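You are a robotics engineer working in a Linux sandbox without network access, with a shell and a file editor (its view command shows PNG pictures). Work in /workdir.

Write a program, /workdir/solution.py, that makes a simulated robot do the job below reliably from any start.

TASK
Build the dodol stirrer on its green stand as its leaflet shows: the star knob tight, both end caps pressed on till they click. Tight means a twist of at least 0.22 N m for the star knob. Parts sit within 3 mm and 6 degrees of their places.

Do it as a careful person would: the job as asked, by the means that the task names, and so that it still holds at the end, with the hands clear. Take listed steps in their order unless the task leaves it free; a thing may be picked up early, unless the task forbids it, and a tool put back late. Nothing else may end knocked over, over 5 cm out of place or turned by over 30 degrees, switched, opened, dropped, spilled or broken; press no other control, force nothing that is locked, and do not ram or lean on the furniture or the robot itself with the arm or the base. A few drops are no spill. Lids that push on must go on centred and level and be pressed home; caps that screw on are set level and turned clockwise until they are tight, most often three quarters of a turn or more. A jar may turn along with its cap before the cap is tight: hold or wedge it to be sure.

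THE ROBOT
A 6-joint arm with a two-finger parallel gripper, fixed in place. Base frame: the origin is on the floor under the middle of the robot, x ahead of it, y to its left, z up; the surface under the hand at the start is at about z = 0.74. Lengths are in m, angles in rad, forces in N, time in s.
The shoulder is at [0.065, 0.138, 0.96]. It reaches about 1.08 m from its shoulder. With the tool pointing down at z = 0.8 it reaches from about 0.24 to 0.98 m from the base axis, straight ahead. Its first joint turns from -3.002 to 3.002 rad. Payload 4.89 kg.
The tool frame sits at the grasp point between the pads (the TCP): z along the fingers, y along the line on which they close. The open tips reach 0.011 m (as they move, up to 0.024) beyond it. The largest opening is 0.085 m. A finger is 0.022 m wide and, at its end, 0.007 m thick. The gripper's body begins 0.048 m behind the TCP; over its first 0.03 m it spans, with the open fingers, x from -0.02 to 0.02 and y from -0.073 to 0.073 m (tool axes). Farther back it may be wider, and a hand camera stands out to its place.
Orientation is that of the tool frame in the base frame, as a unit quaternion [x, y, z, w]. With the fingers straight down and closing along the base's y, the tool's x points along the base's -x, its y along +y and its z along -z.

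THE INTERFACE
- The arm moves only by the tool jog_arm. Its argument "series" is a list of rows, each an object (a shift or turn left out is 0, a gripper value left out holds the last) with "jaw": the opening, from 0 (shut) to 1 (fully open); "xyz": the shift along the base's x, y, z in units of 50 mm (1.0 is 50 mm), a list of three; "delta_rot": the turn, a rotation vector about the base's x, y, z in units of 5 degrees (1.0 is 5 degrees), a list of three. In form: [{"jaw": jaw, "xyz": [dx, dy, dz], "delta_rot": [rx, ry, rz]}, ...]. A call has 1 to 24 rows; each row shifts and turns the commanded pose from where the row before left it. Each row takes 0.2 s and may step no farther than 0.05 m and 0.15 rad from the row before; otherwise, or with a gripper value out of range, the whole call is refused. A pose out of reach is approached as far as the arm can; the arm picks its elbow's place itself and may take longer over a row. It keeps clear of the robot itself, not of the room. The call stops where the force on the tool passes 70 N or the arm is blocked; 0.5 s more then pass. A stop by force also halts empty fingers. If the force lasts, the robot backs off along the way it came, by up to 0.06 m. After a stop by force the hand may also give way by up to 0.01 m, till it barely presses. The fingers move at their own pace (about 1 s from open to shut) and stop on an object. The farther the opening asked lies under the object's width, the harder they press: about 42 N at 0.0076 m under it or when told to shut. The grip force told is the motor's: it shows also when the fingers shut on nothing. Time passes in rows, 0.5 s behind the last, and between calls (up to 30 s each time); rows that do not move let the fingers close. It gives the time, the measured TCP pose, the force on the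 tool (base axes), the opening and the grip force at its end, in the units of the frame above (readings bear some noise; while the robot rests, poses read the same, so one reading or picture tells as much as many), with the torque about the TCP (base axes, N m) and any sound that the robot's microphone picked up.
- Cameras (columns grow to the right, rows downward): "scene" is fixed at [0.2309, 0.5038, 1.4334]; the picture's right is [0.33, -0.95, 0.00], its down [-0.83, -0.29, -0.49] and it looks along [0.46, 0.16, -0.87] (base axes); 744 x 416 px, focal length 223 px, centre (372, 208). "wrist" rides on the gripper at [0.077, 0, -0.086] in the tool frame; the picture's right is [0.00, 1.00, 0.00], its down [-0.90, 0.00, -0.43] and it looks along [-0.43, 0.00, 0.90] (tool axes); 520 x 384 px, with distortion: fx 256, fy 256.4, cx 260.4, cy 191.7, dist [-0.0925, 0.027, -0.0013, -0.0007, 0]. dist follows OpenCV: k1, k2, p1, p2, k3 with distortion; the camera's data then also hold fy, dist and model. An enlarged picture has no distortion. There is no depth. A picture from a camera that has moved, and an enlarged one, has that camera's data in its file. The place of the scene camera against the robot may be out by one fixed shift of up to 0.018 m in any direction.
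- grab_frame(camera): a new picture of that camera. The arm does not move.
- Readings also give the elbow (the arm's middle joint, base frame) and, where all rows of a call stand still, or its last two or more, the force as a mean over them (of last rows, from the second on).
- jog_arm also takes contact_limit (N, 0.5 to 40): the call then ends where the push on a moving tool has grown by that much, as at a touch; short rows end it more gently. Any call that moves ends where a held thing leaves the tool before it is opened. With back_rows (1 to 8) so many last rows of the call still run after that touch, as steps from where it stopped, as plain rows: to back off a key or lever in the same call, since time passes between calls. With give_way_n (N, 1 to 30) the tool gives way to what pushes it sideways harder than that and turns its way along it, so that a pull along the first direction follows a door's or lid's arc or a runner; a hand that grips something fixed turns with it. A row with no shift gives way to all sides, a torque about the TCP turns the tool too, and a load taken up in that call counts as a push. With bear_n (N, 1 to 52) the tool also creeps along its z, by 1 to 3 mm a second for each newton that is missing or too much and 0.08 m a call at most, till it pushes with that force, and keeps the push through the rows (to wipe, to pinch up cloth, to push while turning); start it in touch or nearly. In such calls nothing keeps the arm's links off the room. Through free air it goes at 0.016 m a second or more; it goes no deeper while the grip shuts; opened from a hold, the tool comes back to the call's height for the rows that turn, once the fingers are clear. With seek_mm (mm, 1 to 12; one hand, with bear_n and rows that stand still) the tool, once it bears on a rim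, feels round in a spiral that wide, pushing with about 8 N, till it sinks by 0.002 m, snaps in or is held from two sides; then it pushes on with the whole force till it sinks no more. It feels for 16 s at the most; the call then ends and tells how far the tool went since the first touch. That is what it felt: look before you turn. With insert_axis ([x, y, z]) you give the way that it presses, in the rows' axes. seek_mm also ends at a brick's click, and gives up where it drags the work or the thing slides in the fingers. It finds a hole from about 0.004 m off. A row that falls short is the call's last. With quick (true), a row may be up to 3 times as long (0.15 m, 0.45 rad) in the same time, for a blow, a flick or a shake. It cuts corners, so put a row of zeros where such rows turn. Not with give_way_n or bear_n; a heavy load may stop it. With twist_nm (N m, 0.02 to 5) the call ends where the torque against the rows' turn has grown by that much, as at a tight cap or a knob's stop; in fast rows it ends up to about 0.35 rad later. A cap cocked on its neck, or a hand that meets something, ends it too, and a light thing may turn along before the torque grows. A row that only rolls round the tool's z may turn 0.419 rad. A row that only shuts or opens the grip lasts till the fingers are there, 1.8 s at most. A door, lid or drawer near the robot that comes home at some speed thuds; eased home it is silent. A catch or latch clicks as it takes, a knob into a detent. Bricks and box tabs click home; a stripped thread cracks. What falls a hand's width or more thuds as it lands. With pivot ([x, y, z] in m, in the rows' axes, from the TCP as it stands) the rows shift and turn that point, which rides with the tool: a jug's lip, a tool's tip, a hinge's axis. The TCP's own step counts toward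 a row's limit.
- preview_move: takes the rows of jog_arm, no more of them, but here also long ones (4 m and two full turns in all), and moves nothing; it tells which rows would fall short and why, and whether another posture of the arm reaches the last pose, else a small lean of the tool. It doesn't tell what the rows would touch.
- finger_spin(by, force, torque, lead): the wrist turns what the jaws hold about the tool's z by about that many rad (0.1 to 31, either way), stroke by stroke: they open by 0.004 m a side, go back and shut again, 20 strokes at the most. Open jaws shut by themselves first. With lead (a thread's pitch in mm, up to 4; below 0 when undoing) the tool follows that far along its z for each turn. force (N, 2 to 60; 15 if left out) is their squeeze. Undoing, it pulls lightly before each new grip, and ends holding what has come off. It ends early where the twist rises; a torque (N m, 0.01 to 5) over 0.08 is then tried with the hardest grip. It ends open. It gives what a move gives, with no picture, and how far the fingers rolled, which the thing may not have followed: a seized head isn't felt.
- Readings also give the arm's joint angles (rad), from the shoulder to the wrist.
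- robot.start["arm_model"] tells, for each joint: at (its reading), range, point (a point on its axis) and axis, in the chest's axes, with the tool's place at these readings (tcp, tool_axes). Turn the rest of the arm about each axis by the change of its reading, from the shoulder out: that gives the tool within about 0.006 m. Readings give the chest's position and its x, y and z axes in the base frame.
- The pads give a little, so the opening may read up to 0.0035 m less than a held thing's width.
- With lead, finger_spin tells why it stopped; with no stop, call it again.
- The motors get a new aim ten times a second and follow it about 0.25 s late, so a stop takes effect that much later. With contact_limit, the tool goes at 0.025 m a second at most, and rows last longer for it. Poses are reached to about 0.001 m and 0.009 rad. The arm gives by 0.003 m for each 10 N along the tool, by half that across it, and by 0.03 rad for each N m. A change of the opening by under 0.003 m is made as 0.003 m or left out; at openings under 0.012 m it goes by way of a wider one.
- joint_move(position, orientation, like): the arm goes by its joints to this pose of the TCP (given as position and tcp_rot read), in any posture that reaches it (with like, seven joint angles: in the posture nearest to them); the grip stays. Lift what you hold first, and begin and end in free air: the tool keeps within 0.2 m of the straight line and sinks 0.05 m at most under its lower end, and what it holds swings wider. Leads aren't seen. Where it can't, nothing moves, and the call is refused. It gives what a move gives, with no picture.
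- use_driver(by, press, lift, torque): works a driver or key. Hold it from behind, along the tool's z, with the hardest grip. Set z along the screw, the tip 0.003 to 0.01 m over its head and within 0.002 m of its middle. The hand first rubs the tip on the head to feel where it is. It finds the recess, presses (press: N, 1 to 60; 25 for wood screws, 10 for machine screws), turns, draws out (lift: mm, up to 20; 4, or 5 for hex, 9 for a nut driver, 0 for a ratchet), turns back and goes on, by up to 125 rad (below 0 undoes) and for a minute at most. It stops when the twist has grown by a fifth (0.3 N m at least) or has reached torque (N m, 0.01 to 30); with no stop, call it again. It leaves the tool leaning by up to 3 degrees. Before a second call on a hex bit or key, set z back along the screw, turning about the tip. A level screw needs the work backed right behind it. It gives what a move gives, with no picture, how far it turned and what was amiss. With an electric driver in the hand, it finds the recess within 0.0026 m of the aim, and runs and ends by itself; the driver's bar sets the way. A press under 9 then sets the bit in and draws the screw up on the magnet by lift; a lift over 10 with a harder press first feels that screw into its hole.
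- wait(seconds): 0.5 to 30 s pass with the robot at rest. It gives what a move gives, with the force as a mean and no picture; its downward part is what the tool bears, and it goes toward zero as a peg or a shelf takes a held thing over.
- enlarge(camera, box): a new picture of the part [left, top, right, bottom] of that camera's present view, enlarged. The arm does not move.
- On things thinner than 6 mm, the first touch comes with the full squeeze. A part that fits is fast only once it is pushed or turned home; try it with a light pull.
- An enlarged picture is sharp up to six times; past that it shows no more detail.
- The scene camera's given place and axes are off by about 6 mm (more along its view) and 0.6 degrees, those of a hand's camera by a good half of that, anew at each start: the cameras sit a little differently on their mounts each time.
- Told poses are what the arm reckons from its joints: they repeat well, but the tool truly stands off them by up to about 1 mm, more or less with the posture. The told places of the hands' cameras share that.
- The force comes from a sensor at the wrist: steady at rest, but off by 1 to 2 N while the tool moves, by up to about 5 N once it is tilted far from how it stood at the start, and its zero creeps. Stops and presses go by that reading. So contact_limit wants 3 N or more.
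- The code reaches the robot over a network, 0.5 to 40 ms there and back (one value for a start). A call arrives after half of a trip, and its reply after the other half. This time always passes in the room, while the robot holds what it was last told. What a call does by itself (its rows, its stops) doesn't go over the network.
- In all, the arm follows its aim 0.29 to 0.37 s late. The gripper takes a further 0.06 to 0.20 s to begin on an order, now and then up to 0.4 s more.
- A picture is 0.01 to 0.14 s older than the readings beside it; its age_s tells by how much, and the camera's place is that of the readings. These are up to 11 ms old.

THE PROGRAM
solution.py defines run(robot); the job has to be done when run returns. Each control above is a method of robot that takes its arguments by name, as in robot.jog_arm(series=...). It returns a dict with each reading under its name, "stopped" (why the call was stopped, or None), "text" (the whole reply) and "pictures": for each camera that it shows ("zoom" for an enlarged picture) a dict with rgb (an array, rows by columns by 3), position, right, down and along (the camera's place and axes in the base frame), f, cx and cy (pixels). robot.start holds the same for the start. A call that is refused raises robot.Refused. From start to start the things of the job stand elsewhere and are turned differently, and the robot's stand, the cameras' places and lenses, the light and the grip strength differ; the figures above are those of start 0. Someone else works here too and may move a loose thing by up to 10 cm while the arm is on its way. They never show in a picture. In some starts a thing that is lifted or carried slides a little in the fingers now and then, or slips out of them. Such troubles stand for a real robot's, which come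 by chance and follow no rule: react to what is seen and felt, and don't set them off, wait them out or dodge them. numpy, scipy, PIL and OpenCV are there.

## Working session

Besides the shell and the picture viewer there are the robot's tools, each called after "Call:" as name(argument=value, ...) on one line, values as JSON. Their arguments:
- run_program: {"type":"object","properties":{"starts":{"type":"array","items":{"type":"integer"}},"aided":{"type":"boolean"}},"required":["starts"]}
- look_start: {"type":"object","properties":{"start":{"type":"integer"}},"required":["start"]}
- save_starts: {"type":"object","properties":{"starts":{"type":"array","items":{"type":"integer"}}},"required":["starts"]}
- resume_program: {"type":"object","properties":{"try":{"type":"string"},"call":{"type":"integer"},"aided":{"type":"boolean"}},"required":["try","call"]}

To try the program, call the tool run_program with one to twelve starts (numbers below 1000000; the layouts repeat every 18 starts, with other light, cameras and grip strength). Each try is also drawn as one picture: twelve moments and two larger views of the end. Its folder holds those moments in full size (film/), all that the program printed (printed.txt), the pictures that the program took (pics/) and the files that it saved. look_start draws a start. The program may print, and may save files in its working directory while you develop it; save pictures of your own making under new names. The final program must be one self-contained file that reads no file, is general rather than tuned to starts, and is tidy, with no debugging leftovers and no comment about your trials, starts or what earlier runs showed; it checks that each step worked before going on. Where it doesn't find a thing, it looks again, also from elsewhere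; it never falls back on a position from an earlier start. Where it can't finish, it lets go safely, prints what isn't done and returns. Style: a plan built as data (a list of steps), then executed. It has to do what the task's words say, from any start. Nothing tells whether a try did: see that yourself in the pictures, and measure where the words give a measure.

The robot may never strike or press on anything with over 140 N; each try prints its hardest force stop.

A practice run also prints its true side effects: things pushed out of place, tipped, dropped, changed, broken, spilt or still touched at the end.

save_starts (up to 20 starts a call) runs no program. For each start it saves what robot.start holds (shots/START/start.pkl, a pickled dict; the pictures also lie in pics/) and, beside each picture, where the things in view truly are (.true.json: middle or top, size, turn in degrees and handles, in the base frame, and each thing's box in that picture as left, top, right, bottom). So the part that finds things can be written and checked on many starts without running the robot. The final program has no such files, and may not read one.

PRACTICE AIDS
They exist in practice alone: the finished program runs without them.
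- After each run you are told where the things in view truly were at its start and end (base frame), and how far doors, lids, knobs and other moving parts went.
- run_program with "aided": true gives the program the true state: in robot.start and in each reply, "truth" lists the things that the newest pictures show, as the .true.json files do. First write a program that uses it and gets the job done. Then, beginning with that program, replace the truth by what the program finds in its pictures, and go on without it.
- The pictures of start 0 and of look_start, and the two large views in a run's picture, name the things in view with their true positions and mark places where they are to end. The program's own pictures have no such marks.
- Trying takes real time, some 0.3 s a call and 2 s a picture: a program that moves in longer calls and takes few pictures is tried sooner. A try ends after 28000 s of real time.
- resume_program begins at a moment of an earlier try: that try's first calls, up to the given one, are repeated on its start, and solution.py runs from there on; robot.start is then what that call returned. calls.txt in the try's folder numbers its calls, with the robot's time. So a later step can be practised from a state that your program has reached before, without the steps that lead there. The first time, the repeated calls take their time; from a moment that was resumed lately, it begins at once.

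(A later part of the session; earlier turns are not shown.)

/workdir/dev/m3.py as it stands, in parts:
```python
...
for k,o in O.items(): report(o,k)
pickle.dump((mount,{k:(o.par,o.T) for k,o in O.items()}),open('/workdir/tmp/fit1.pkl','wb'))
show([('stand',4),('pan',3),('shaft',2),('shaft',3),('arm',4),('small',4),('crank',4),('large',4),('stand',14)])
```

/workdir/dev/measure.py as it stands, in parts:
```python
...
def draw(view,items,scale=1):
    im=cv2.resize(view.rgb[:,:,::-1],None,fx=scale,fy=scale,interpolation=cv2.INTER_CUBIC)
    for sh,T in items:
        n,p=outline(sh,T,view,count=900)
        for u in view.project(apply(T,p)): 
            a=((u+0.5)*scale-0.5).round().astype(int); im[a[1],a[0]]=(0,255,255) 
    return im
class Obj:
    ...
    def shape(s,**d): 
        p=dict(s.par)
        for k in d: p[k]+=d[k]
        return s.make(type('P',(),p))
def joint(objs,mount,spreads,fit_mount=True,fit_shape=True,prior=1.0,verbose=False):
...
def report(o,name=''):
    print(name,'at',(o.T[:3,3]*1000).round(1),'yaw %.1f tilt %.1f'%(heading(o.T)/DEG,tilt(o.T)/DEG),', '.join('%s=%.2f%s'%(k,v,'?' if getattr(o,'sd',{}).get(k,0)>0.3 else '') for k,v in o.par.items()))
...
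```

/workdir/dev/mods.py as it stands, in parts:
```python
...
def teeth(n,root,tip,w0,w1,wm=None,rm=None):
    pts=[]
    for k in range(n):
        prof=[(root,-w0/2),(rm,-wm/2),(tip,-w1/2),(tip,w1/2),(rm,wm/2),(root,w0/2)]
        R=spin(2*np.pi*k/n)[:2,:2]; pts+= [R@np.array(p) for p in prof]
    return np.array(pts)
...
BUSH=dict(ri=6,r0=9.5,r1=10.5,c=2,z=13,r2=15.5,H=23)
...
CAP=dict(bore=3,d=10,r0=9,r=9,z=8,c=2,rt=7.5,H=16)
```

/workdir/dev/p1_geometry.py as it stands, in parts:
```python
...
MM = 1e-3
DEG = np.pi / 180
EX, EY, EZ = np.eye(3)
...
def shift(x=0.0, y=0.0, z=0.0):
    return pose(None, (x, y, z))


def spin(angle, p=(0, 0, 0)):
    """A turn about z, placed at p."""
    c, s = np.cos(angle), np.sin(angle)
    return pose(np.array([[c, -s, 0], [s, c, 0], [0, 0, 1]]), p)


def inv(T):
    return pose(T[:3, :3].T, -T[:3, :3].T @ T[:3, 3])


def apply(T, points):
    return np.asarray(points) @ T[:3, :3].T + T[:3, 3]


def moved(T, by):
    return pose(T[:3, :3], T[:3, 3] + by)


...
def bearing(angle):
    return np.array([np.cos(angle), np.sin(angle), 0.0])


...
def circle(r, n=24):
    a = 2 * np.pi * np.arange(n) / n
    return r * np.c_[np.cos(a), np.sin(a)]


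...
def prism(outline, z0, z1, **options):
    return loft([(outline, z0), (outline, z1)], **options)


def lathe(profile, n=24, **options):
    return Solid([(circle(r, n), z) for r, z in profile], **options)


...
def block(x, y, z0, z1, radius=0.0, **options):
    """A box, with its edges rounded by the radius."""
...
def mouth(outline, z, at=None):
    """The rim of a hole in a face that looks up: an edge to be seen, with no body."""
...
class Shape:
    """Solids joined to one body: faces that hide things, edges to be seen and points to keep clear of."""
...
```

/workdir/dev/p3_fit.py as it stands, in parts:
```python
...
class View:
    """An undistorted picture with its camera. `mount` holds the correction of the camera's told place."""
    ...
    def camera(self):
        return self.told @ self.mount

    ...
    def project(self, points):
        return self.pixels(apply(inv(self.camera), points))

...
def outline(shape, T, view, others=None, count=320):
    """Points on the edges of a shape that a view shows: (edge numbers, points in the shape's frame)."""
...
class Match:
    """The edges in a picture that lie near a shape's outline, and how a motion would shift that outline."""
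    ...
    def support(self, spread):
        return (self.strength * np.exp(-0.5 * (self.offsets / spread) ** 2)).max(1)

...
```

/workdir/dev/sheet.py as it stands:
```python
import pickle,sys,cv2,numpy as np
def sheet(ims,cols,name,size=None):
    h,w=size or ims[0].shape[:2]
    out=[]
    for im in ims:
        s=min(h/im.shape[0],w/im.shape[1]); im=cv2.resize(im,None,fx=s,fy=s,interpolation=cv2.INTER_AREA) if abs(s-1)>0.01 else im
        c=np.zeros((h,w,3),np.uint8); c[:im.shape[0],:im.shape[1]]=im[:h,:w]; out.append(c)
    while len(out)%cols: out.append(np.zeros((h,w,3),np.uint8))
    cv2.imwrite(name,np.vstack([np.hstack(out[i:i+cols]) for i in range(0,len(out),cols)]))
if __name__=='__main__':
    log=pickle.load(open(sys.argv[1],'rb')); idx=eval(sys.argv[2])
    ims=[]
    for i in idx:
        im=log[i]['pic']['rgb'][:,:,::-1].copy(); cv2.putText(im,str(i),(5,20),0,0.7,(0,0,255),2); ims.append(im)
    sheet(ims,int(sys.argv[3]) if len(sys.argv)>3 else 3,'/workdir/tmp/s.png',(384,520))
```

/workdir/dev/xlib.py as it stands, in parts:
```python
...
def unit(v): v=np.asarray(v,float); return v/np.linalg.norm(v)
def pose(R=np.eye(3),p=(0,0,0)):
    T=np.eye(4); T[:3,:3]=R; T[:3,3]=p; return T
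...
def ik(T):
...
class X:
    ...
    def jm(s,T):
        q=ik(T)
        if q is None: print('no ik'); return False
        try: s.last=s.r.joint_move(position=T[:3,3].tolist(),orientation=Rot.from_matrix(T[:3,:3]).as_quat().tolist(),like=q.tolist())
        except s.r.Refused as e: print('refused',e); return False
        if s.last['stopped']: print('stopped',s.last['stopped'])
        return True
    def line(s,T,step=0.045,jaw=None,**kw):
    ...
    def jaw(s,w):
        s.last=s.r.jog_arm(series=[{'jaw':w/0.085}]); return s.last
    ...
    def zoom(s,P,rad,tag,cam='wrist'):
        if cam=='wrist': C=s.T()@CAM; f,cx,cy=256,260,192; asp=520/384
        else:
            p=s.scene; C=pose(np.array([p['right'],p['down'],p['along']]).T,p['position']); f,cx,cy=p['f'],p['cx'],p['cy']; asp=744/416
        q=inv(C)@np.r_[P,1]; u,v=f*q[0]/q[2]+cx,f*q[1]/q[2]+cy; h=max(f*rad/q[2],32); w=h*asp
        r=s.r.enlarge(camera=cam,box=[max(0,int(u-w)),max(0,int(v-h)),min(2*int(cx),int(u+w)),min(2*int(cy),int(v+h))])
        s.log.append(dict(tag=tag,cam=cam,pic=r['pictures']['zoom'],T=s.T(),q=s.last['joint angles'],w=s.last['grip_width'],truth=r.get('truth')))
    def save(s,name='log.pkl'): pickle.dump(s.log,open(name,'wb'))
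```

```bash
cd /workdir; python3 dev/sheet.py runs/005_start12/log.pkl "[3,5,7,12,14,19,21,24,26,28,25,23]"; python3 - <<'E'
import sys; sys.path.insert(0,'dev')
from sheet import *
l=pickle.load(open('runs/005_start12/log.pkl','rb'))
sheet([l[i]['pic']['rgb'][:,:,::-1] for i in (0,1,2,17)],2,'tmp/s1.png')
E
```

```text
(no output)
```

View /workdir/tmp/s.png

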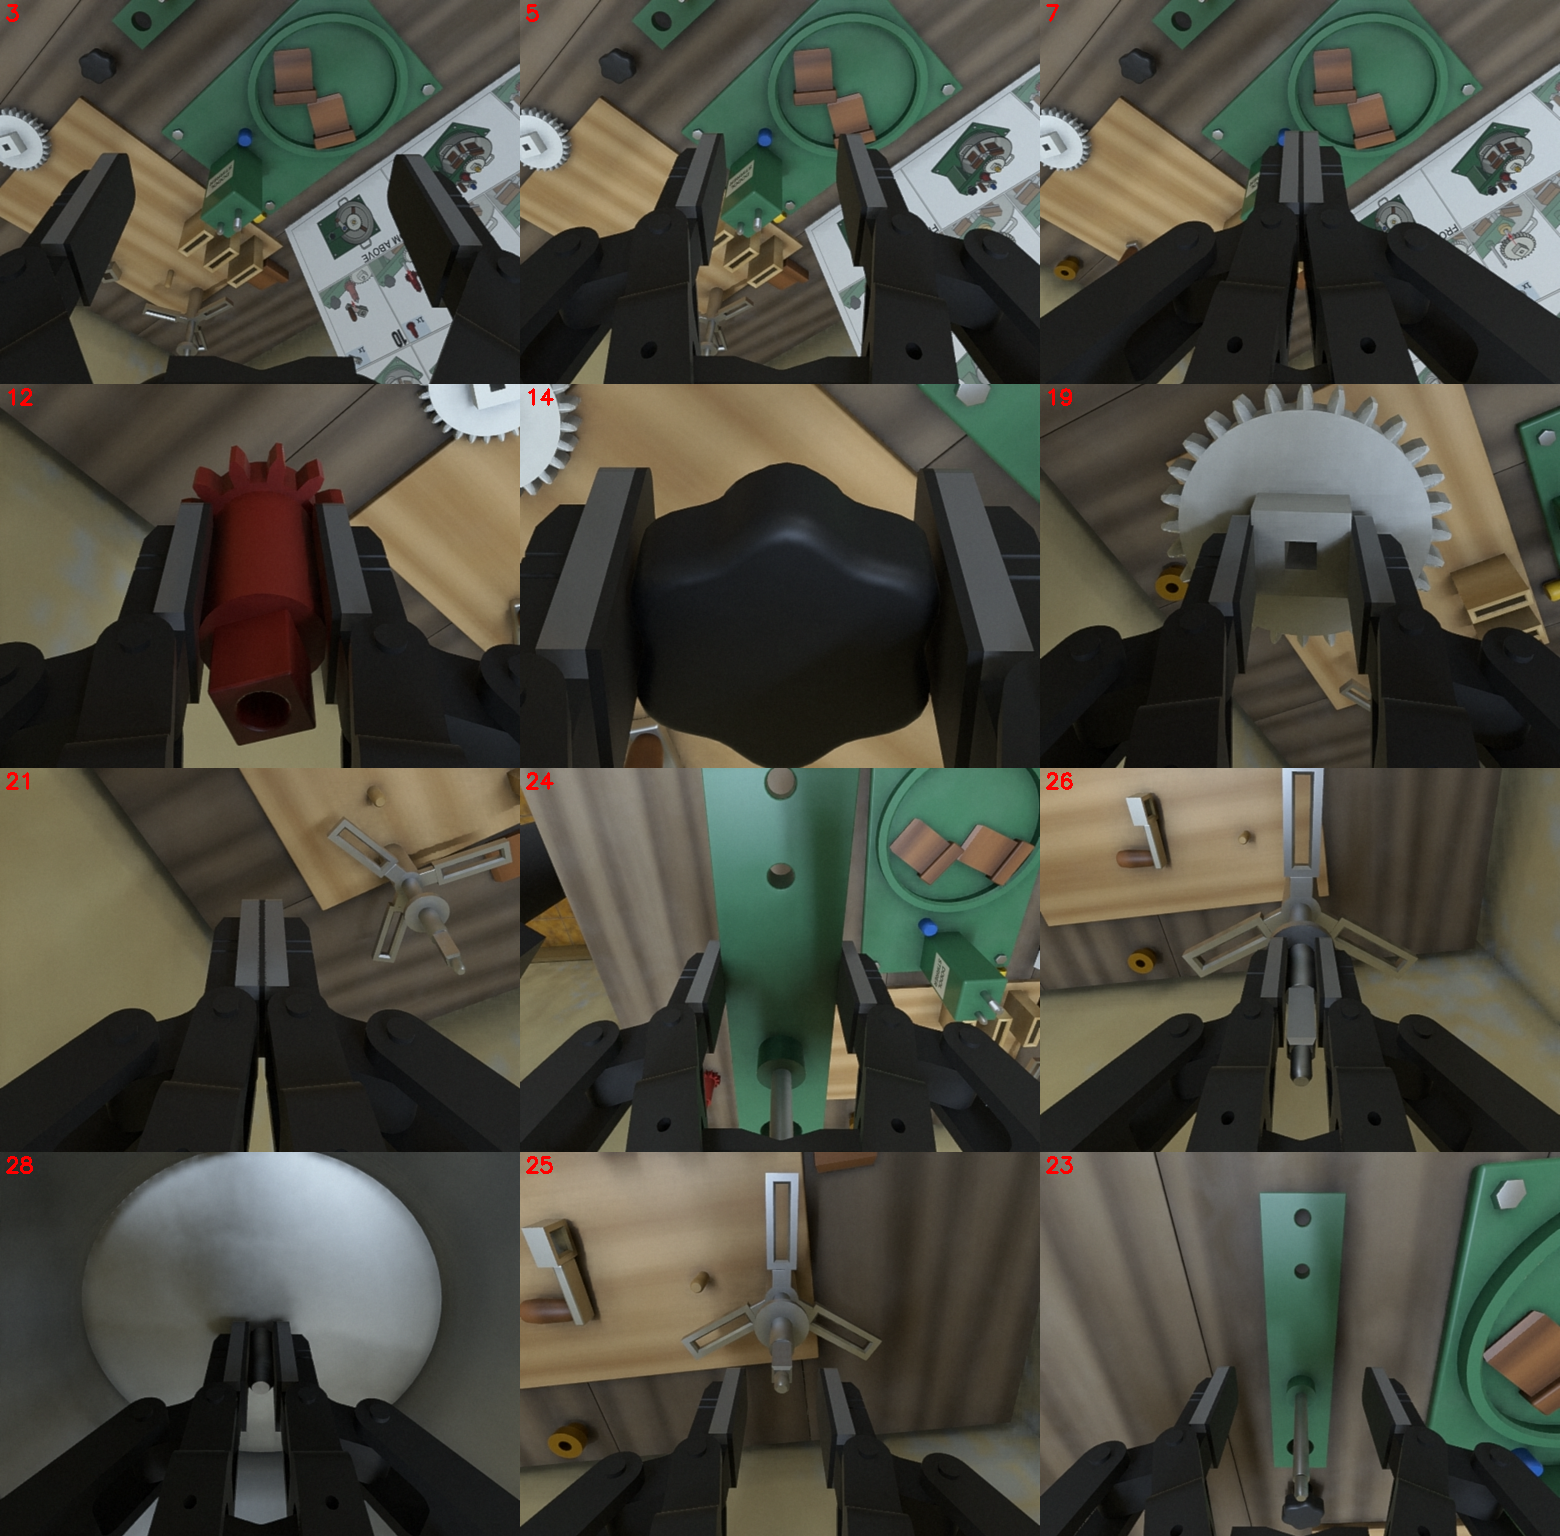

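View /workdir/tmp/s1.png

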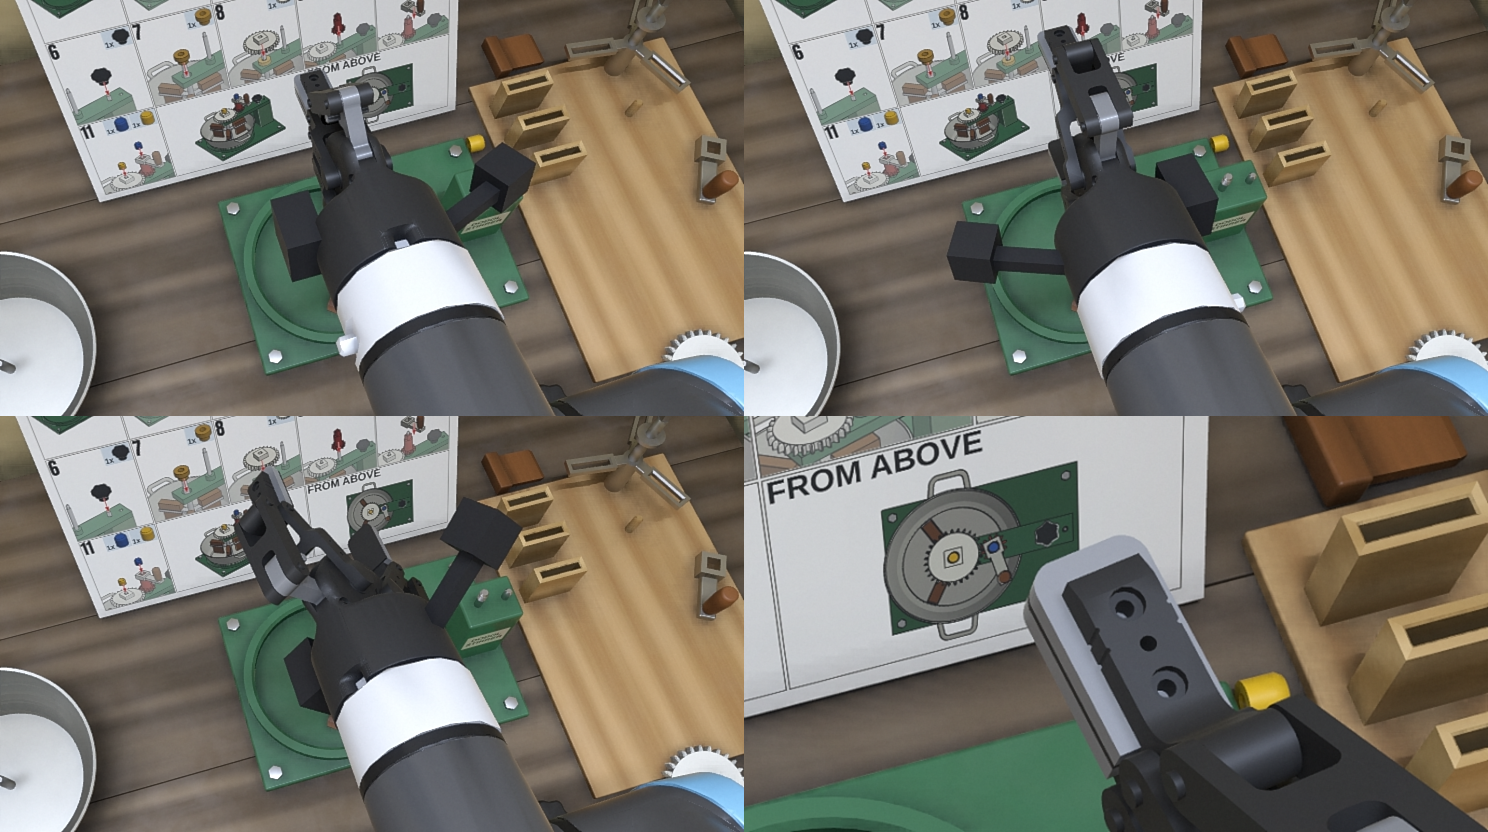

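```bash
cd /workdir; cat > solution.py <<'E'
import sys; sys.path.insert(0,'/workdir/dev')
from xlib import *
def down(yaw,p):
    y=np.array([np.cos(yaw),np.sin(yaw),0]); z=-Z
    return pose(np.array([np.cross(y,z),y,z]).T,p)
def run(robot):
    x=X(robot); x.scene=robot.start['pictures']['scene']; d=np.radians
    def frame(a,xhint,p):
        a=unit(a); y=unit(np.cross(a,xhint)); return pose(np.array([np.cross(y,a),y,a]).T,p)
    for xh,w in (([-1,0,0],0.085),([-1,0,0],0.045),([-1,0,0],0.0),([0,1,0],0.0),([0,-1,0],0.085),([0.7,0.7,0],0.03)):
        T=frame([-0.45,0,-0.85],xh,[0.42,0.48,0.96])
        if x.jm(T):
            x.jaw(w); x.zoom(T[:3,3]-0.08*T[:3,2],0.12,'grip',cam='scene')
    def off(c,yaw,dx): return [c[0]+dx*np.cos(d(yaw)),c[1]+dx*np.sin(d(yaw))]
    jobs=[('bush',[0.627,-0.007,0.776],d(0),0.032,0.025),('small',[0.666,-0.138,0.805],d(69),0.024,0.04),('knob',[0.742,-0.218,0.783],d(92),0.036,0.025),
          ('cap',[0.541,0.061,0.770],d(90),0.018,0.02),('large',[0.519,-0.2,0.776],d(77),0.027,0.05),
          ('arm',off((0.606,0.251),-122,0.0)+[0.7655],d(148),0.044,0.11),('shaft',off((0.89,-0.231),0,-0.0143)+[0.862],d(90),0.012,0.08),('pan',[0.643,0.539,0.772],d(90),0.01,0.12)]
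    for n,p,yaw,w,rad in jobs:
        G=down(yaw,p); U=G.copy(); U[2,3]=1.0
        if ik(G) is None: print('skip',n); continue
        if ik(U) is None: U[2,3]=0.94
        x.jm(U); x.jaw(w+0.016); A=G.copy(); A[2,3]+=0.06; x.line(A)
        x.zoom(np.array(p),rad,n+' before')
        r=x.line(G,step=0.01,contact_limit=8)
        r=x.jaw(0.0); print(n,'width',r['grip_width'],r['grip_force'],r['position'],r['wrist_force'])
        x.line(U); T=x.T(); x.zoom(T[:3,3]+0.01*T[:3,2],min(rad,0.07),n+' held')
        M=down(np.pi/2,[0.42,0.36,1.05]); x.line(M); way=[M]
        for a,xh,p in (([-0.25,0.6,-0.7],[-1,0,0.3],[0.40,0.42,1.05]),([-0.6,0.75,0.2],[0,0,-1],[0.36,0.42,1.1])):
            T=frame(a,xh,p); print(ik(T))
            x.line(T); way.append(T); T=x.T(); x.zoom(T[:3,3]+(0.05 if n=='shaft' else 0.018)*T[:3,2],rad,n+' under',cam='scene')
        x.line(way[1]); x.line(M); x.line(U); x.line(A); x.line(G,step=0.01,contact_limit=6); x.jaw(w+0.016); x.line(U)
        x.save()
E
```

```text
(no output)
```

Call:
run_program(starts=[8])

```text
start 8: the program ran to its end; ended at 316 s after 178 calls; force stops 0; side effects: none; picture: runs/006_start8/film.png
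truly, at the start (base frame, m): stirrer pan middle [0.643, 0.539, 0.776], turned -92.0 degrees; paddle shaft middle [0.89, -0.231, 0.821], turned 0.0 degrees; stirrer paddle middle [0.68, 0.001, 0.746], turned -76.0 degrees; stirrer paddle middle [0.731, -0.321, 0.746], turned 74.0 degrees; stirrer paddle middle [0.888, 0.048, 0.756], turned 152.0 degrees; gear arm middle [0.606, 0.251, 0.786], turned -122.0 degrees; brass bush middle [0.627, -0.007, 0.751], turned -49.0 degrees; large gear middle [0.519, -0.2, 0.751], turned 77.0 degrees; small gear middle [0.666, -0.138, 0.777], turned 159.0 degrees; crank middle [0.777, 0.034, 0.774], turned -119.0 degrees; star knob middle [0.742, -0.218, 0.761], turned -178.0 degrees; yellow end cap middle [0.541, 0.061, 0.748], turned 125.0 degrees
truly, at the end (base frame, m): stirrer pan middle [0.643, 0.539, 0.776], turned -100.0 degrees; paddle shaft middle [0.889, -0.231, 0.821], turned 0.0 degrees; stirrer paddle middle [0.68, 0.001, 0.746], turned -76.0 degrees; stirrer paddle middle [0.731, -0.321, 0.746], turned 74.0 degrees; stirrer paddle middle [0.888, 0.048, 0.756], turned 152.0 degrees; gear arm middle [0.606, 0.251, 0.786], turned -122.0 degrees; brass bush middle [0.627, -0.007, 0.751], turned -50.0 degrees; large gear middle [0.519, -0.2, 0.751], turned 77.0 degrees; small gear middle [0.665, -0.139, 0.777], turned 159.0 degrees; crank middle [0.777, 0.034, 0.774], turned -119.0 degrees; star knob middle [0.743, -0.219, 0.761], turned -178.0 degrees; yellow end cap middle [0.54, 0.06, 0.748], turned 125.0 degrees; blue end cap middle [0.945, 0.126, 0.749], turned 87.0 degrees
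bush width 0.0315 37.5 [0.6278, -0.0072, 0.7789] [0.8, -0.2, 6.1]
[0.30609667 0.00773987 0.         1.95421501 1.87988842 0.82606213
 0.36384039]
[0.21501556 0.46868202 0.         1.63154698 0.09064099 0.50047451
 2.75100051]
stopped stopped in row 6: the force on the tool changed by as much as was asked; the commanded pose now lies on the row's line, as far along as the tool got
small width 0.0231 38.0 [0.6667, -0.138, 0.8052] [0.1, -0.6, 1.1]
[0.30609667 0.00773987 0.         1.95421501 1.87988842 0.82606213
 0.36384039]
[0.21501556 0.46868202 0.         1.63154698 0.09064099 0.50047451
 2.75100051]
knob width 0.0336 37.3 [0.7416, -0.2183, 0.7842] [0.1, -0.8, 0.5]
[0.30609667 0.00773987 0.         1.95421501 1.87988842 0.82606213
 0.36384039]
[0.21501556 0.46868202 0.         1.63154698 0.09064099 0.50047451
 2.75100051]
cap width 0.0177 38.0 [0.5408, 0.0607, 0.7695] [0.1, -1.0, -0.1]
[0.30609667 0.00773987 0.         1.95421501 1.87988842 0.82606213
 0.36384039]
[0.21501556 0.46868202 0.         1.63154698 0.09064099 0.50047451
 2.75100051]
large width 0.0267 38.1 [0.5186, -0.1997, 0.7763] [-0.2, 0.0, 0.2]
[0.30609667 0.00773987 0.         1.95421501 1.87988842 0.82606213
 0.36384039]
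[0.21501556 0.46868202 0.         1.63154698 0.09064099 0.50047451
 2.75100051]
arm width 0.0441 37.5 [0.6059, 0.2513, 0.7651] [-1.0, -1.2, 2.6]
[0.30609667 0.00773987 0.         1.95421501 1.87988842 0.82606213
 0.36384039]
[0.21501556 0.46868202 0.         1.63154698 0.09064099 0.50047451
 2.75100051]
shaft width 0.012 37.7 [0.8754, -0.2308, 0.8621] [0.3, -0.9, 0.1]
[0.30609667 0.00773987 0.         1.95421501 1.87988842 0.82606213
 0.36384039]
[0.21501556 0.46868202 0.         1.63154698 0.09064099 0.50047451
 2.75100051]
pan width 0.0099 37.9 [0.6428, 0.5388, 0.7721] [0.2, 0.2, 0.2]
[0.30609667 0.00773987 0.         1.95421501 1.87988842 0.82606213
 0.36384039]
[0.21501556 0.46868202 0.         1.63154698 0.09064099 0.50047451
 2.75100051]
```

```bash
cd /workdir; head -c 1200 runs/006*/printed.txt; python3 - <<'E'
import sys,glob; sys.path.insert(0,'dev')
from sheet import *
l=pickle.load(open(glob.glob('runs/006*/log.pkl')[0],'rb'))
print([(i,e['tag']) for i,e in enumerate(l)])
sheet([l[i]['pic']['rgb'][:,122:622,::-1] for i in range(6)],3,'tmp/s1.png')
sheet([e['pic']['rgb'][:,164:580,::-1] for e in l if 'under' in e['tag']],4,'tmp/s.png',(380,380))
E
```

```text
bush width 0.0315 37.5 [0.6278, -0.0072, 0.7789] [0.8, -0.2, 6.1]
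[0.30609667 0.00773987 0.         1.95421501 1.87988842 0.82606213
 0.36384039]
[0.21501556 0.46868202 0.         1.63154698 0.09064099 0.50047451
 2.75100051]
stopped stopped in row 6: the force on the tool changed by as much as was asked; the commanded pose now lies on the row's line, as far along as the tool got
small width 0.0231 38.0 [0.6667, -0.138, 0.8052] [0.1, -0.6, 1.1]
[0.30609667 0.00773987 0.         1.95421501 1.87988842 0.82606213
 0.36384039]
[0.21501556 0.46868202 0.         1.63154698 0.09064099 0.50047451
 2.75100051]
knob width 0.0336 37.3 [0.7416, -0.2183, 0.7842] [0.1, -0.8, 0.5]
[0.30609667 0.00773987 0.         1.95421501 1.87988842 0.82606213
 0.36384039]
[0.21501556 0.46868202 0.         1.63154698 0.09064099 0.50047451
 2.75100051]
cap width 0.0177 38.0 [0.5408, 0.0607, 0.7695] [0.1, -1.0, -0.1]
[0.30609667 0.00773987 0.         1.95421501 1.87988842 0.82606213
 0.36384039]
[0.21501556 0.46868202 0.         1.63154698 0.09064099 0.50047451
 2.75100051]
large width 0.0267 38.1 [0.5186, -0.1997, 0.7763] [-0.2, 0.0, 0.2]
[0.30609667 0.00773987 0.         1.95421501 1.87988842 0.82606213
 0.363[(0, 'grip'), (1, 'grip'), (2, 'grip'), (3, 'grip'), (4, 'grip'), (5, 'grip'), (6, 'bush before'), (7, 'bush held'), (8, 'bush under'), (9, 'bush under'), (10, 'small before'), (11, 'small held'), (12, 'small under'), (13, 'small under'), (14, 'knob before'), (15, 'knob held'), (16, 'knob under'), (17, 'knob under'), (18, 'cap before'), (19, 'cap held'), (20, 'cap under'), (21, 'cap under'), (22, 'large before'), (23, 'large held'), (24, 'large under'), (25, 'large under'), (26, 'arm before'), (27, 'arm held'), (28, 'arm under'), (29, 'arm under'), (30, 'shaft before'), (31, 'shaft held'), (32, 'shaft under'), (33, 'shaft under'), (34, 'pan before'), (35, 'pan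 held'), (36, 'pan under'), (37, 'pan under')]
```

View /workdir/tmp/s.png

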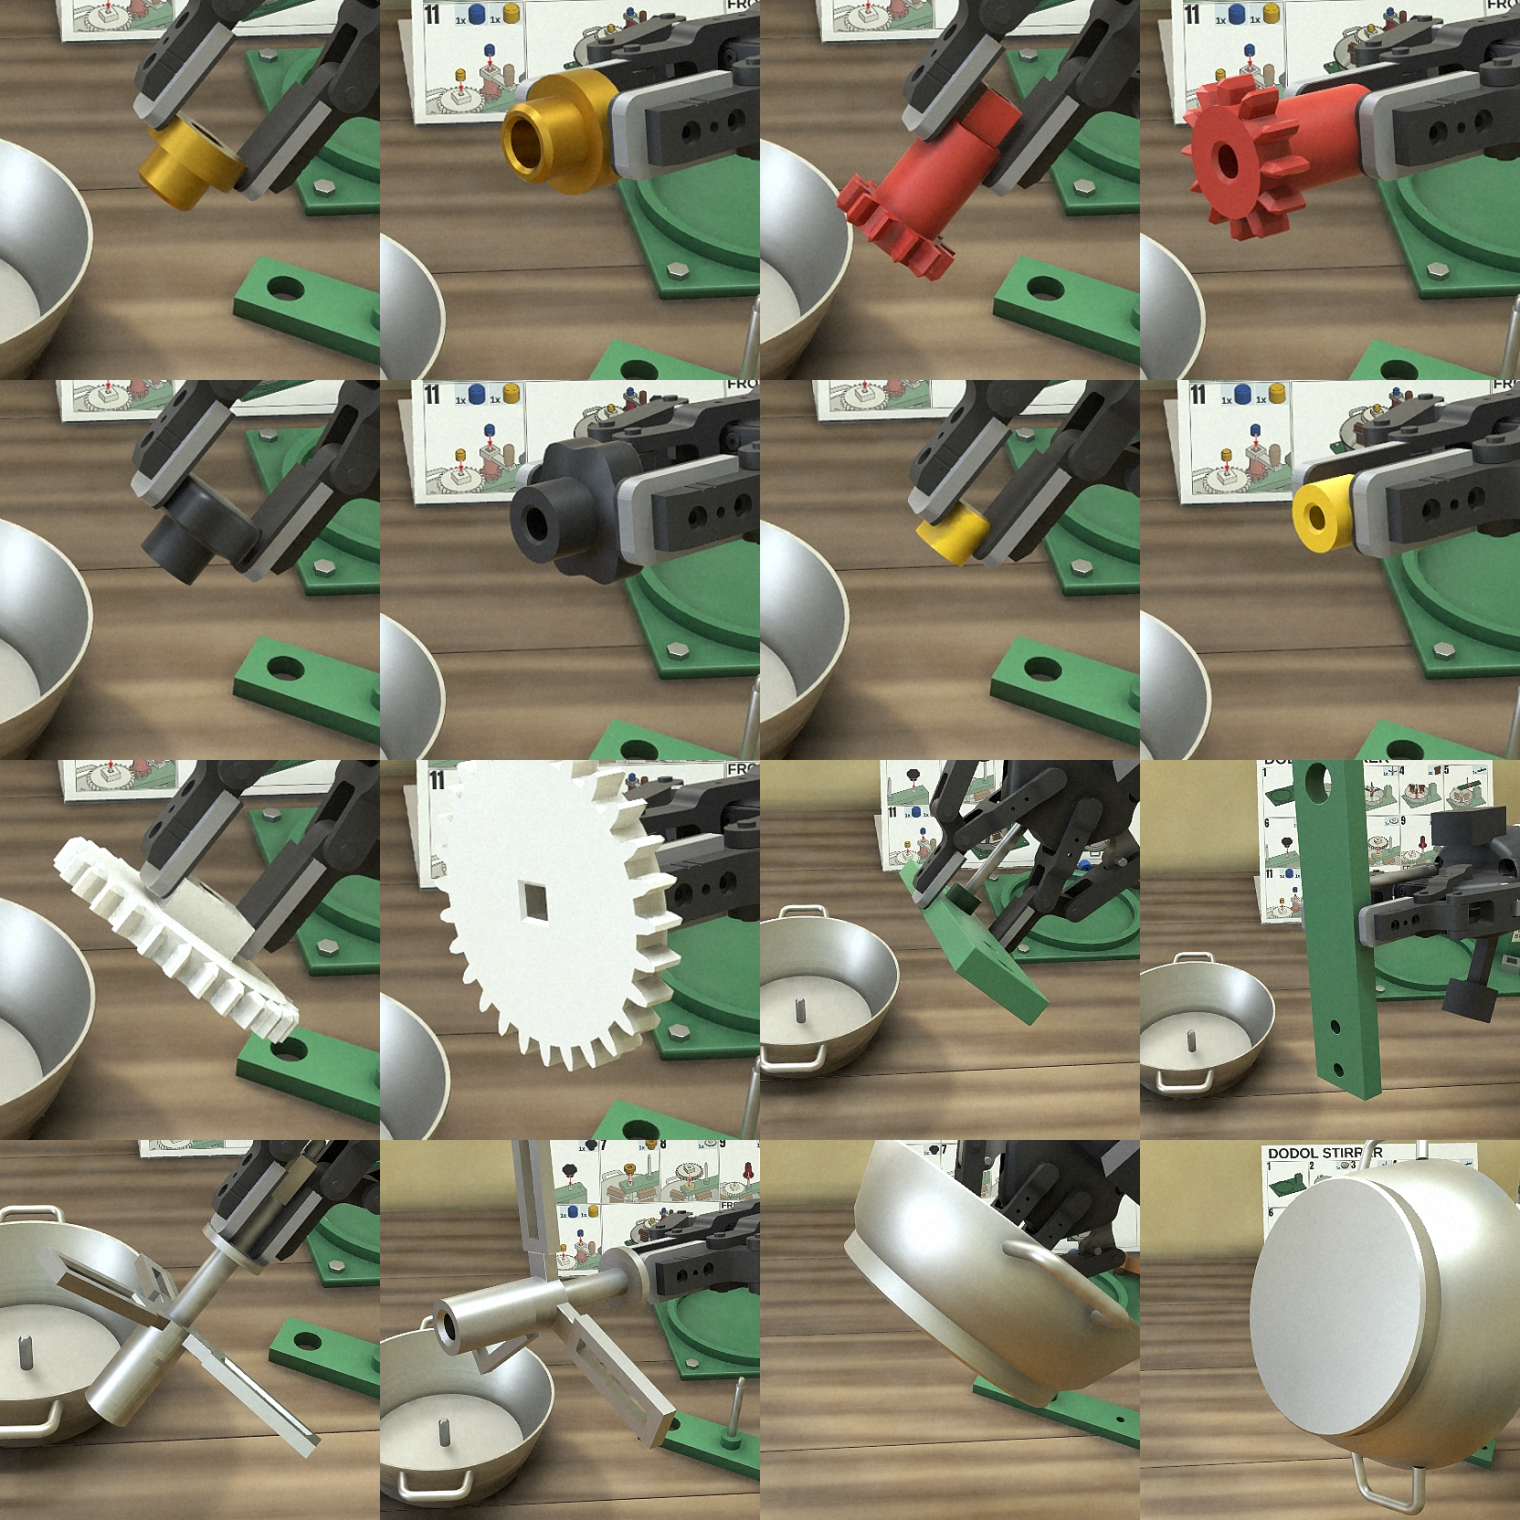

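View /workdir/tmp/s1.png

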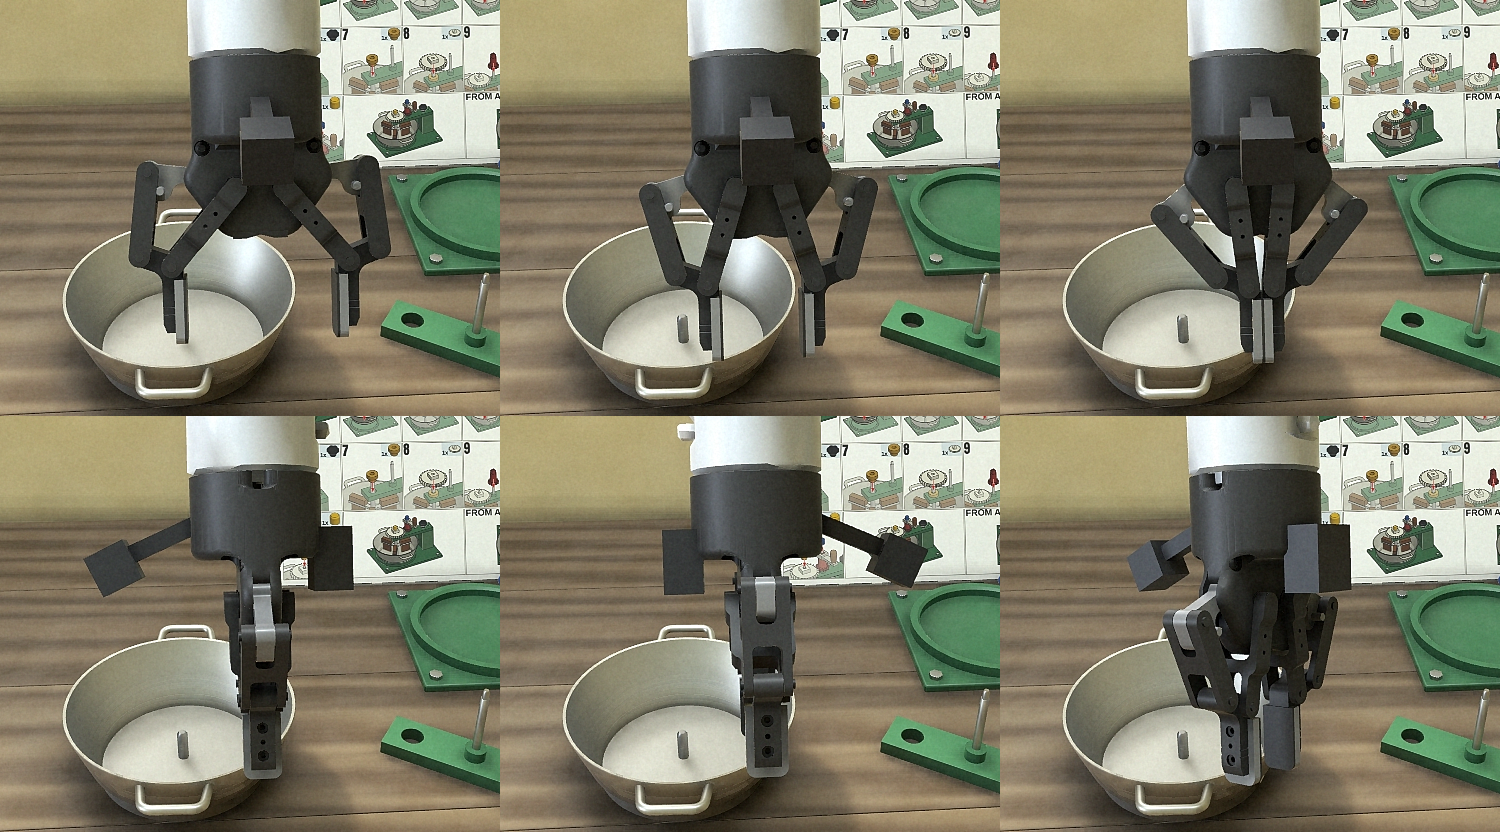

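```bash
cd /workdir/dev; cat > m4.py <<'E'
from mods import *
import glob
l=pickle.load(open(glob.glob('/workdir/runs/006*/log.pkl')[0],'rb'))
sm=np.eye(4); V=[View(e['pic'],sm) for e in l]
# shift scene camera so that known tip points agree
obs=[(2,(0,0,0.0245),(1263-1000+122,362)),(3,(0,0.007,0.0245),(263+122,778-416)),(0,(0.011,0.0425,0.011),(336+122,336)),(0,(0.011,-0.0425,0.011),(187+122,343))]
for i,p,u in obs: print(V[i].project(apply(l[i]['T'],p)),u)
def rectify(i,ax,fixed,off):
    a,z=np.meshgrid(np.arange(-110,110,0.4),np.arange(-190,40,0.4))
    P=np.zeros(a.shape+(3,)); P[...,ax]=a*MM; P[...,2]=z*MM; P[...,1-ax]=fixed
    u=(V[i].project(apply(l[i]['T'],P))+off).astype(np.float32)
    im=cv2.remap(V[i].rgb[:,:,::-1],u[...,0],u[...,1],1); im=np.clip(255*(im/255.)**0.6,0,255).astype(np.uint8)
    for k in range(-100,101,20): x=int((k+110)/0.4); cv2.line(im,(x,0),(x,600),(0,255,255) if k else (0,0,255),1); cv2.putText(im,str(k),(x,12),0,0.4,(0,0,255),1)
    for k in range(-180,41,20): y=int((k+190)/0.4); cv2.line(im,(0,y),(600,y),(0,255,255) if k else (0,0,255),1); cv2.putText(im,str(k),(0,y),0,0.4,(0,0,255),1)
    return im
off=np.array(obs[0][2])-V[2].project(apply(l[2]['T'],(0.008,0,0.0245)))
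sheet([rectify(0,1,0.012,off),rectify(1,1,0.012,off),rectify(2,1,0.012,off),rectify(3,0,0,off),rectify(4,0,0,off)],3,'/workdir/tmp/s.png')
print([e['w'] for e in l[:6]])
E
python3 m4.py
```

```text
[380.46956954 387.00204636] (385, 362)
[379.74205349 383.75098484] (385, 362)
[305.66517164 373.59849443] (458, 336)
[454.58556821 366.38384105] (309, 343)
[0.0852, 0.0453, 0.0, 0.0, 0.0852, 0.03]
```

View /workdir/tmp/s.png

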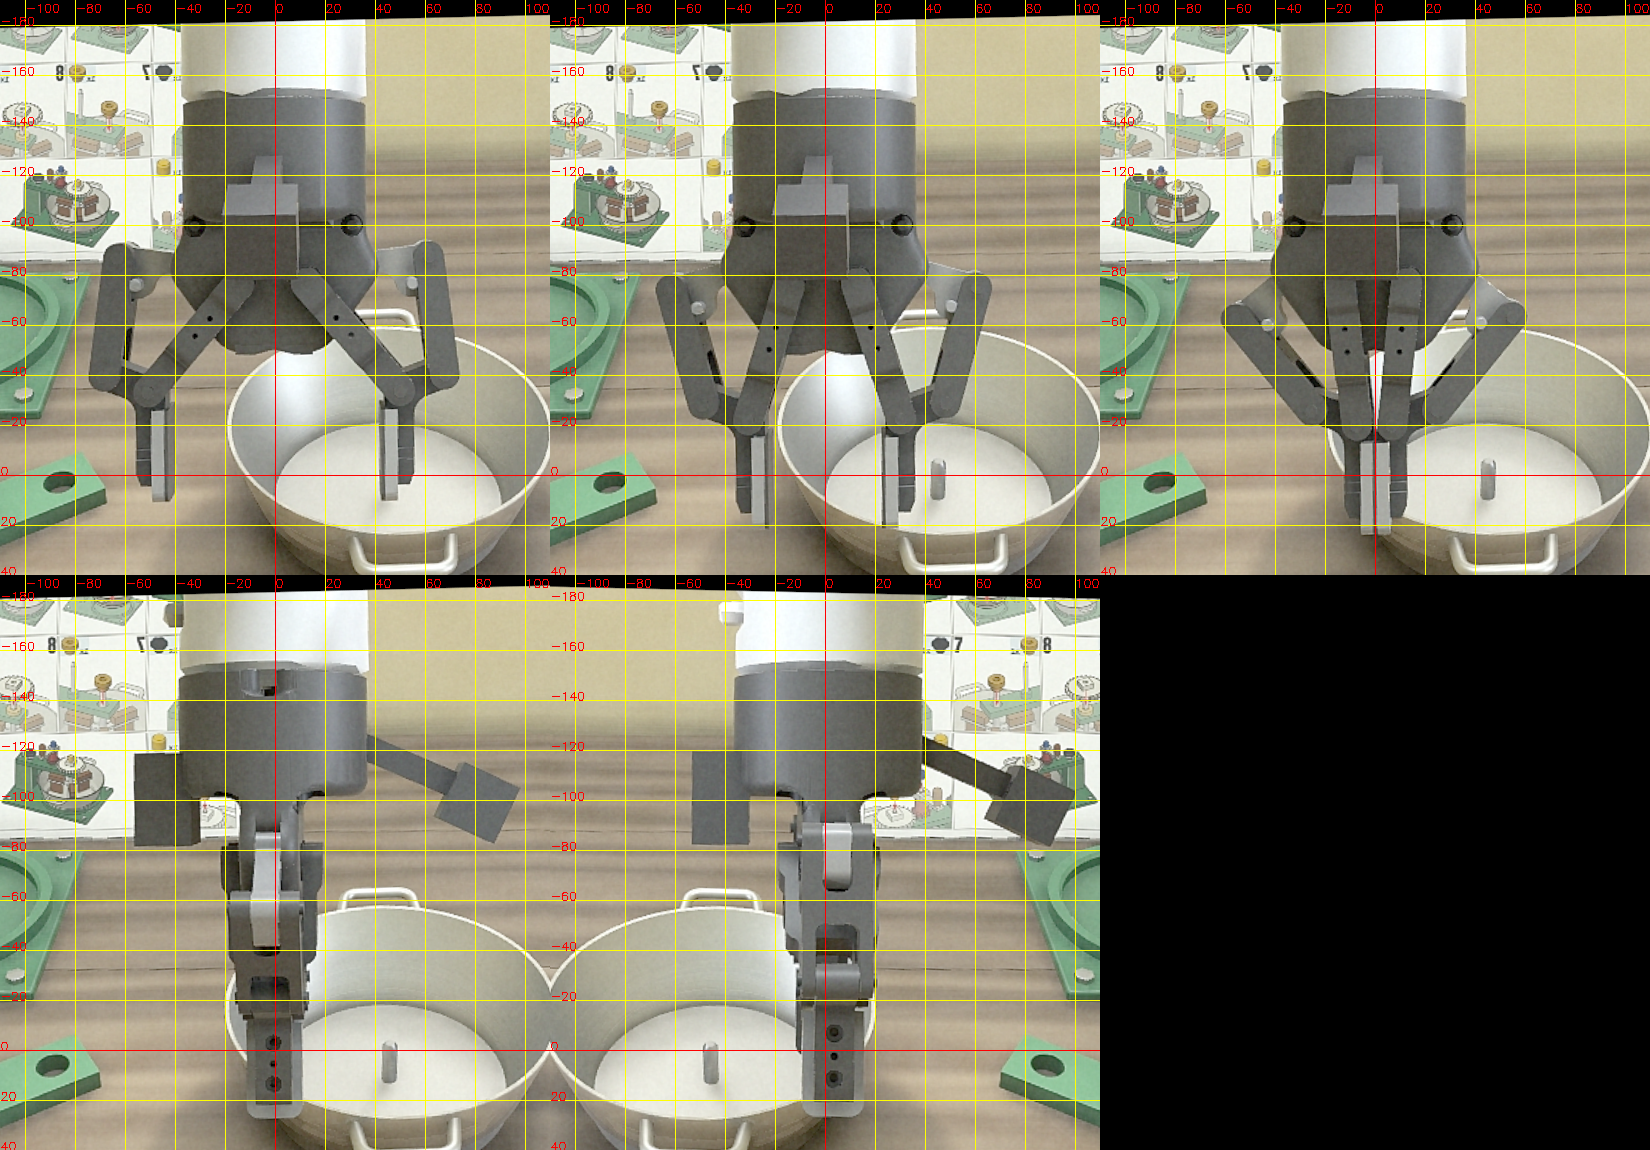

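```bash
cd /workdir
cd dev; cat > m5.py <<'E'
from mods import *
import glob
np.set_printoptions(suppress=True,precision=2)
l=pickle.load(open(glob.glob('/workdir/runs/006*/log.pkl')[0],'rb'))
m0,F=pickle.load(open('/workdir/tmp/fit1.pkl','rb'))
sm=shift(0.001,0.0062,0); wm=np.eye(4); V=[View(e['pic'],sm if e['cam']=='scene' else wm) for e in l]
def down(yaw,p):
    y=bearing(yaw*DEG); return pose(np.array([np.cross(y,-EZ),y,-EZ]).T,p)
def small2(p):
    t=teeth(12,p.root,p.tip,p.w0,p.w1,p.wm,p.rm)
    return Shape(prism(t,p.t0,p.tz),lathe([(p.bore,p.t0),(p.bore,0),(p.root,0),(p.root,p.t0)]),lathe([(p.r,p.tz),(p.r,p.z),(0,p.z)]),block(p.sq,p.sq,p.z,p.H),mouth(circle(p.bore),p.H))
def bush2(p):
    return Shape(lathe([(p.ri,p.ci),(p.rb,0),(p.r0,0),(p.r1,p.c),(p.r1,p.z),(p.r2,p.z),(p.r2,p.H),(p.ri,p.H),(p.ri,p.ci)]))
def fit(name,mk,par,i,G,P,fixed,free='xyzabc'):
    o=Obj(mk,par,l[i]['T']@inv(G)@P,[V[i]],free,fixed)
    best=None
    T0=o.T
    for dx in (-2,0,2):
      for dy in (-2,0,2):
        o.T=moved(T0,V[i].camera[:3,:3]@[dx*MM,dy*MM,0]); joint([o],wm,[1.5,1,0.6,0.4],False,False)
        s=Match(o.shape(),o.T,V[i],outline(o.shape(),o.T,V[i]),4).support(1.2).mean()
        if best is None or s>best[0]: best=(s,o.T)
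    o.T=best[1]; joint([o],wm,[0.6,0.5,0.4,0.3,0.2,0.2],False,True,prior=2); report(o,name)
    return draw(V[i],[(o.shape(),o.T)])[:,164:580]
ims=[]
for i in (8,9): ims.append(fit('bush',bush2,dict(BUSH,ri=6.3,rb=7.3,ci=1,r0=9.2,r1=10.7,c=1.5,r2=16),i,down(0,[0,0,0.7789]),spin(0,[0,0,0.74]),['r2']))
for i in (12,13): ims.append(fit('small',small2,dict(F['small'][0],t0=2,r=12,sq=14),i,down(69,[0,0,0.8052]),spin(159*DEG,[0,0,0.748]),['r']))
for i in (16,17): ims.append(fit('knob',knob,dict(F['knob'][0],r=18.2,c=2.5),i,down(92,[0,0,0.7842]),spin(-178*DEG,[0,0,0.748]),['r']))
for i in (20,21): ims.append(fit('cap',cap,dict(CAP,c=3,r0=8.9),i,down(90,[0,0,0.7695]),spin(0,[0,0,0.74]),['r']))
for i in (25,): ims.append(fit('large',large,F['large'][0],i,down(77,[0,0,0.7763]),spin(77*DEG,[0,0,0.74]),['r']))
for i in (32,33): ims.append(fit('shaft',shaft,dict(F['shaft'][0],r1=6,r5=2.5,r0=11,bore=6.5,z0=48,az0=41,bz0=42,az1=48),i,down(90,[0,0,0.8621]),spin(0,[0,0,0.748]),['H','ax']))
for i in (37,): ims.append(fit('pan',pan,dict(F['pan'][0],hr=3.5),i,down(90,[0,0,0.7721]),spin(-96*DEG,[0,0,0.74]),['H','r1']))
sheet(ims,4,'/workdir/tmp/s.png')
E
python3 m5.py | grep -v topology
```

```text
bush at [ 360.8  446.7 1038.4] yaw 84.9 tilt 46.5 ri=6.27?, r0=9.28?, r1=10.19?, c=1.74?, z=13.14, r2=16.00, H=22.94?, rb=7.30?, ci=1.00?
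bush at [ 367.5  450.6 1087.2] yaw 176.7 tilt 90.1 ri=7.23?, r0=9.00?, r1=10.99, c=1.00, z=10.57, r2=16.00, H=22.70, rb=7.42, ci=0.81?
small at [ 386.2  457.9 1007.6] yaw 172.6 tilt 47.1 root=14.03?, tip=21.50, w0=4.49?, w1=1.37?, wm=3.71?, rm=18.12?, tz=9.97, r=12.00, z=43.55?, sq=14.87, H=57.88?, bore=4.71?, t0=2.59?
small at [ 346.8  464.1 1093.4] yaw -74.9 tilt 97.1 root=15.07, tip=22.34, w0=2.89?, w1=0.67, wm=2.76?, rm=17.89?, tz=11.15?, r=12.00, z=44.93?, sq=13.66?, H=57.05?, bore=4.37?, t0=2.65
knob at [ 398.9  439.1 1010.9] yaw 158.1 tilt 46.3 bore=4.00?, r0=9.75?, z0=13.68?, r=18.20, a=1.56?, H=26.92?, c=1.66?
knob at [ 368.1  448.9 1082.6] yaw -59.6 tilt 92.8 bore=4.00?, r0=10.47, z0=16.13, r=18.20, a=0.67, H=27.23?, c=2.23?
cap at [ 399.6  440.5 1018.9] yaw -4.9 tilt 47.0 bore=3.00?, d=10.00?, r0=8.90?, r=9.00, z=8.00?, c=3.13?, rt=7.28?, H=15.60?
cap at [ 356.3  446.4 1097. ] yaw 75.1 tilt 92.4 bore=2.63?, d=10.00?, r0=8.90?, r=9.00, z=7.99?, c=3.62?, rt=8.51?, H=16.05
large at [ 348.1  446.9 1100.4] yaw -165.1 tilt 94.8 root=37.70?, tip=45.48?, w0=4.55?, w1=0.14, wm=3.52?, rm=42.04?, tz=8.13, r=38.41, z=9.77?, sq=8.69?, hub=26.86?, H=22.00?
shaft at [380.3 490.6 962.3] yaw -4.3 tilt 41.3 bore=6.50?, r0=11.29, z0=48.94?, r1=6.10, z1=84.98?, r2=14.98?, z2=89.41?, r3=6.15, z3=114.32?, sq=7.63?, z4=136.96?, qc=1.36?, qt=6.82?, r5=3.01?, H=146.00, c5=1.53?, t5=2.30?, sl=46.10?, sw=12.26?, al=54.93?, aw=15.66?, az0=40.62?, az1=48.16?, ax=48.23, bw=11.74?, bz0=41.53?, bz1=47.67?
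shaft at [ 315.8  513.  1100.1] yaw 110.0 tilt 94.3 bore=6.50?, r0=10.12, z0=48.12?, r1=5.98?, z1=84.45?, r2=15.26?, z2=89.13?, r3=6.03?, z3=114.31?, sq=8.14?, z4=136.60?, qc=1.51?, qt=6.51?, r5=2.37?, H=146.00, c5=1.61?, t5=1.92?, sl=46.58?, sw=9.69?, al=54.18?, aw=19.05?, az0=39.94?, az1=48.34?, ax=48.23, bw=12.64?, bz0=43.21?, bz1=48.89?
pan at [ 345.2  445.8 1106.3] yaw 6.9 tilt 100.7 r0=78.21?, z2=7.08?, r1=104.04, H=72.00, r2=101.02?, r3=76.08?, zf=4.65?, pr=4.98?, pz=33.44?, pc=2.06?, pt=2.73?, h0=28.72?, y0=97.34?, z0=64.34?, h1=23.98?, y1=129.51?, z1=61.13?, hr=3.96?
```

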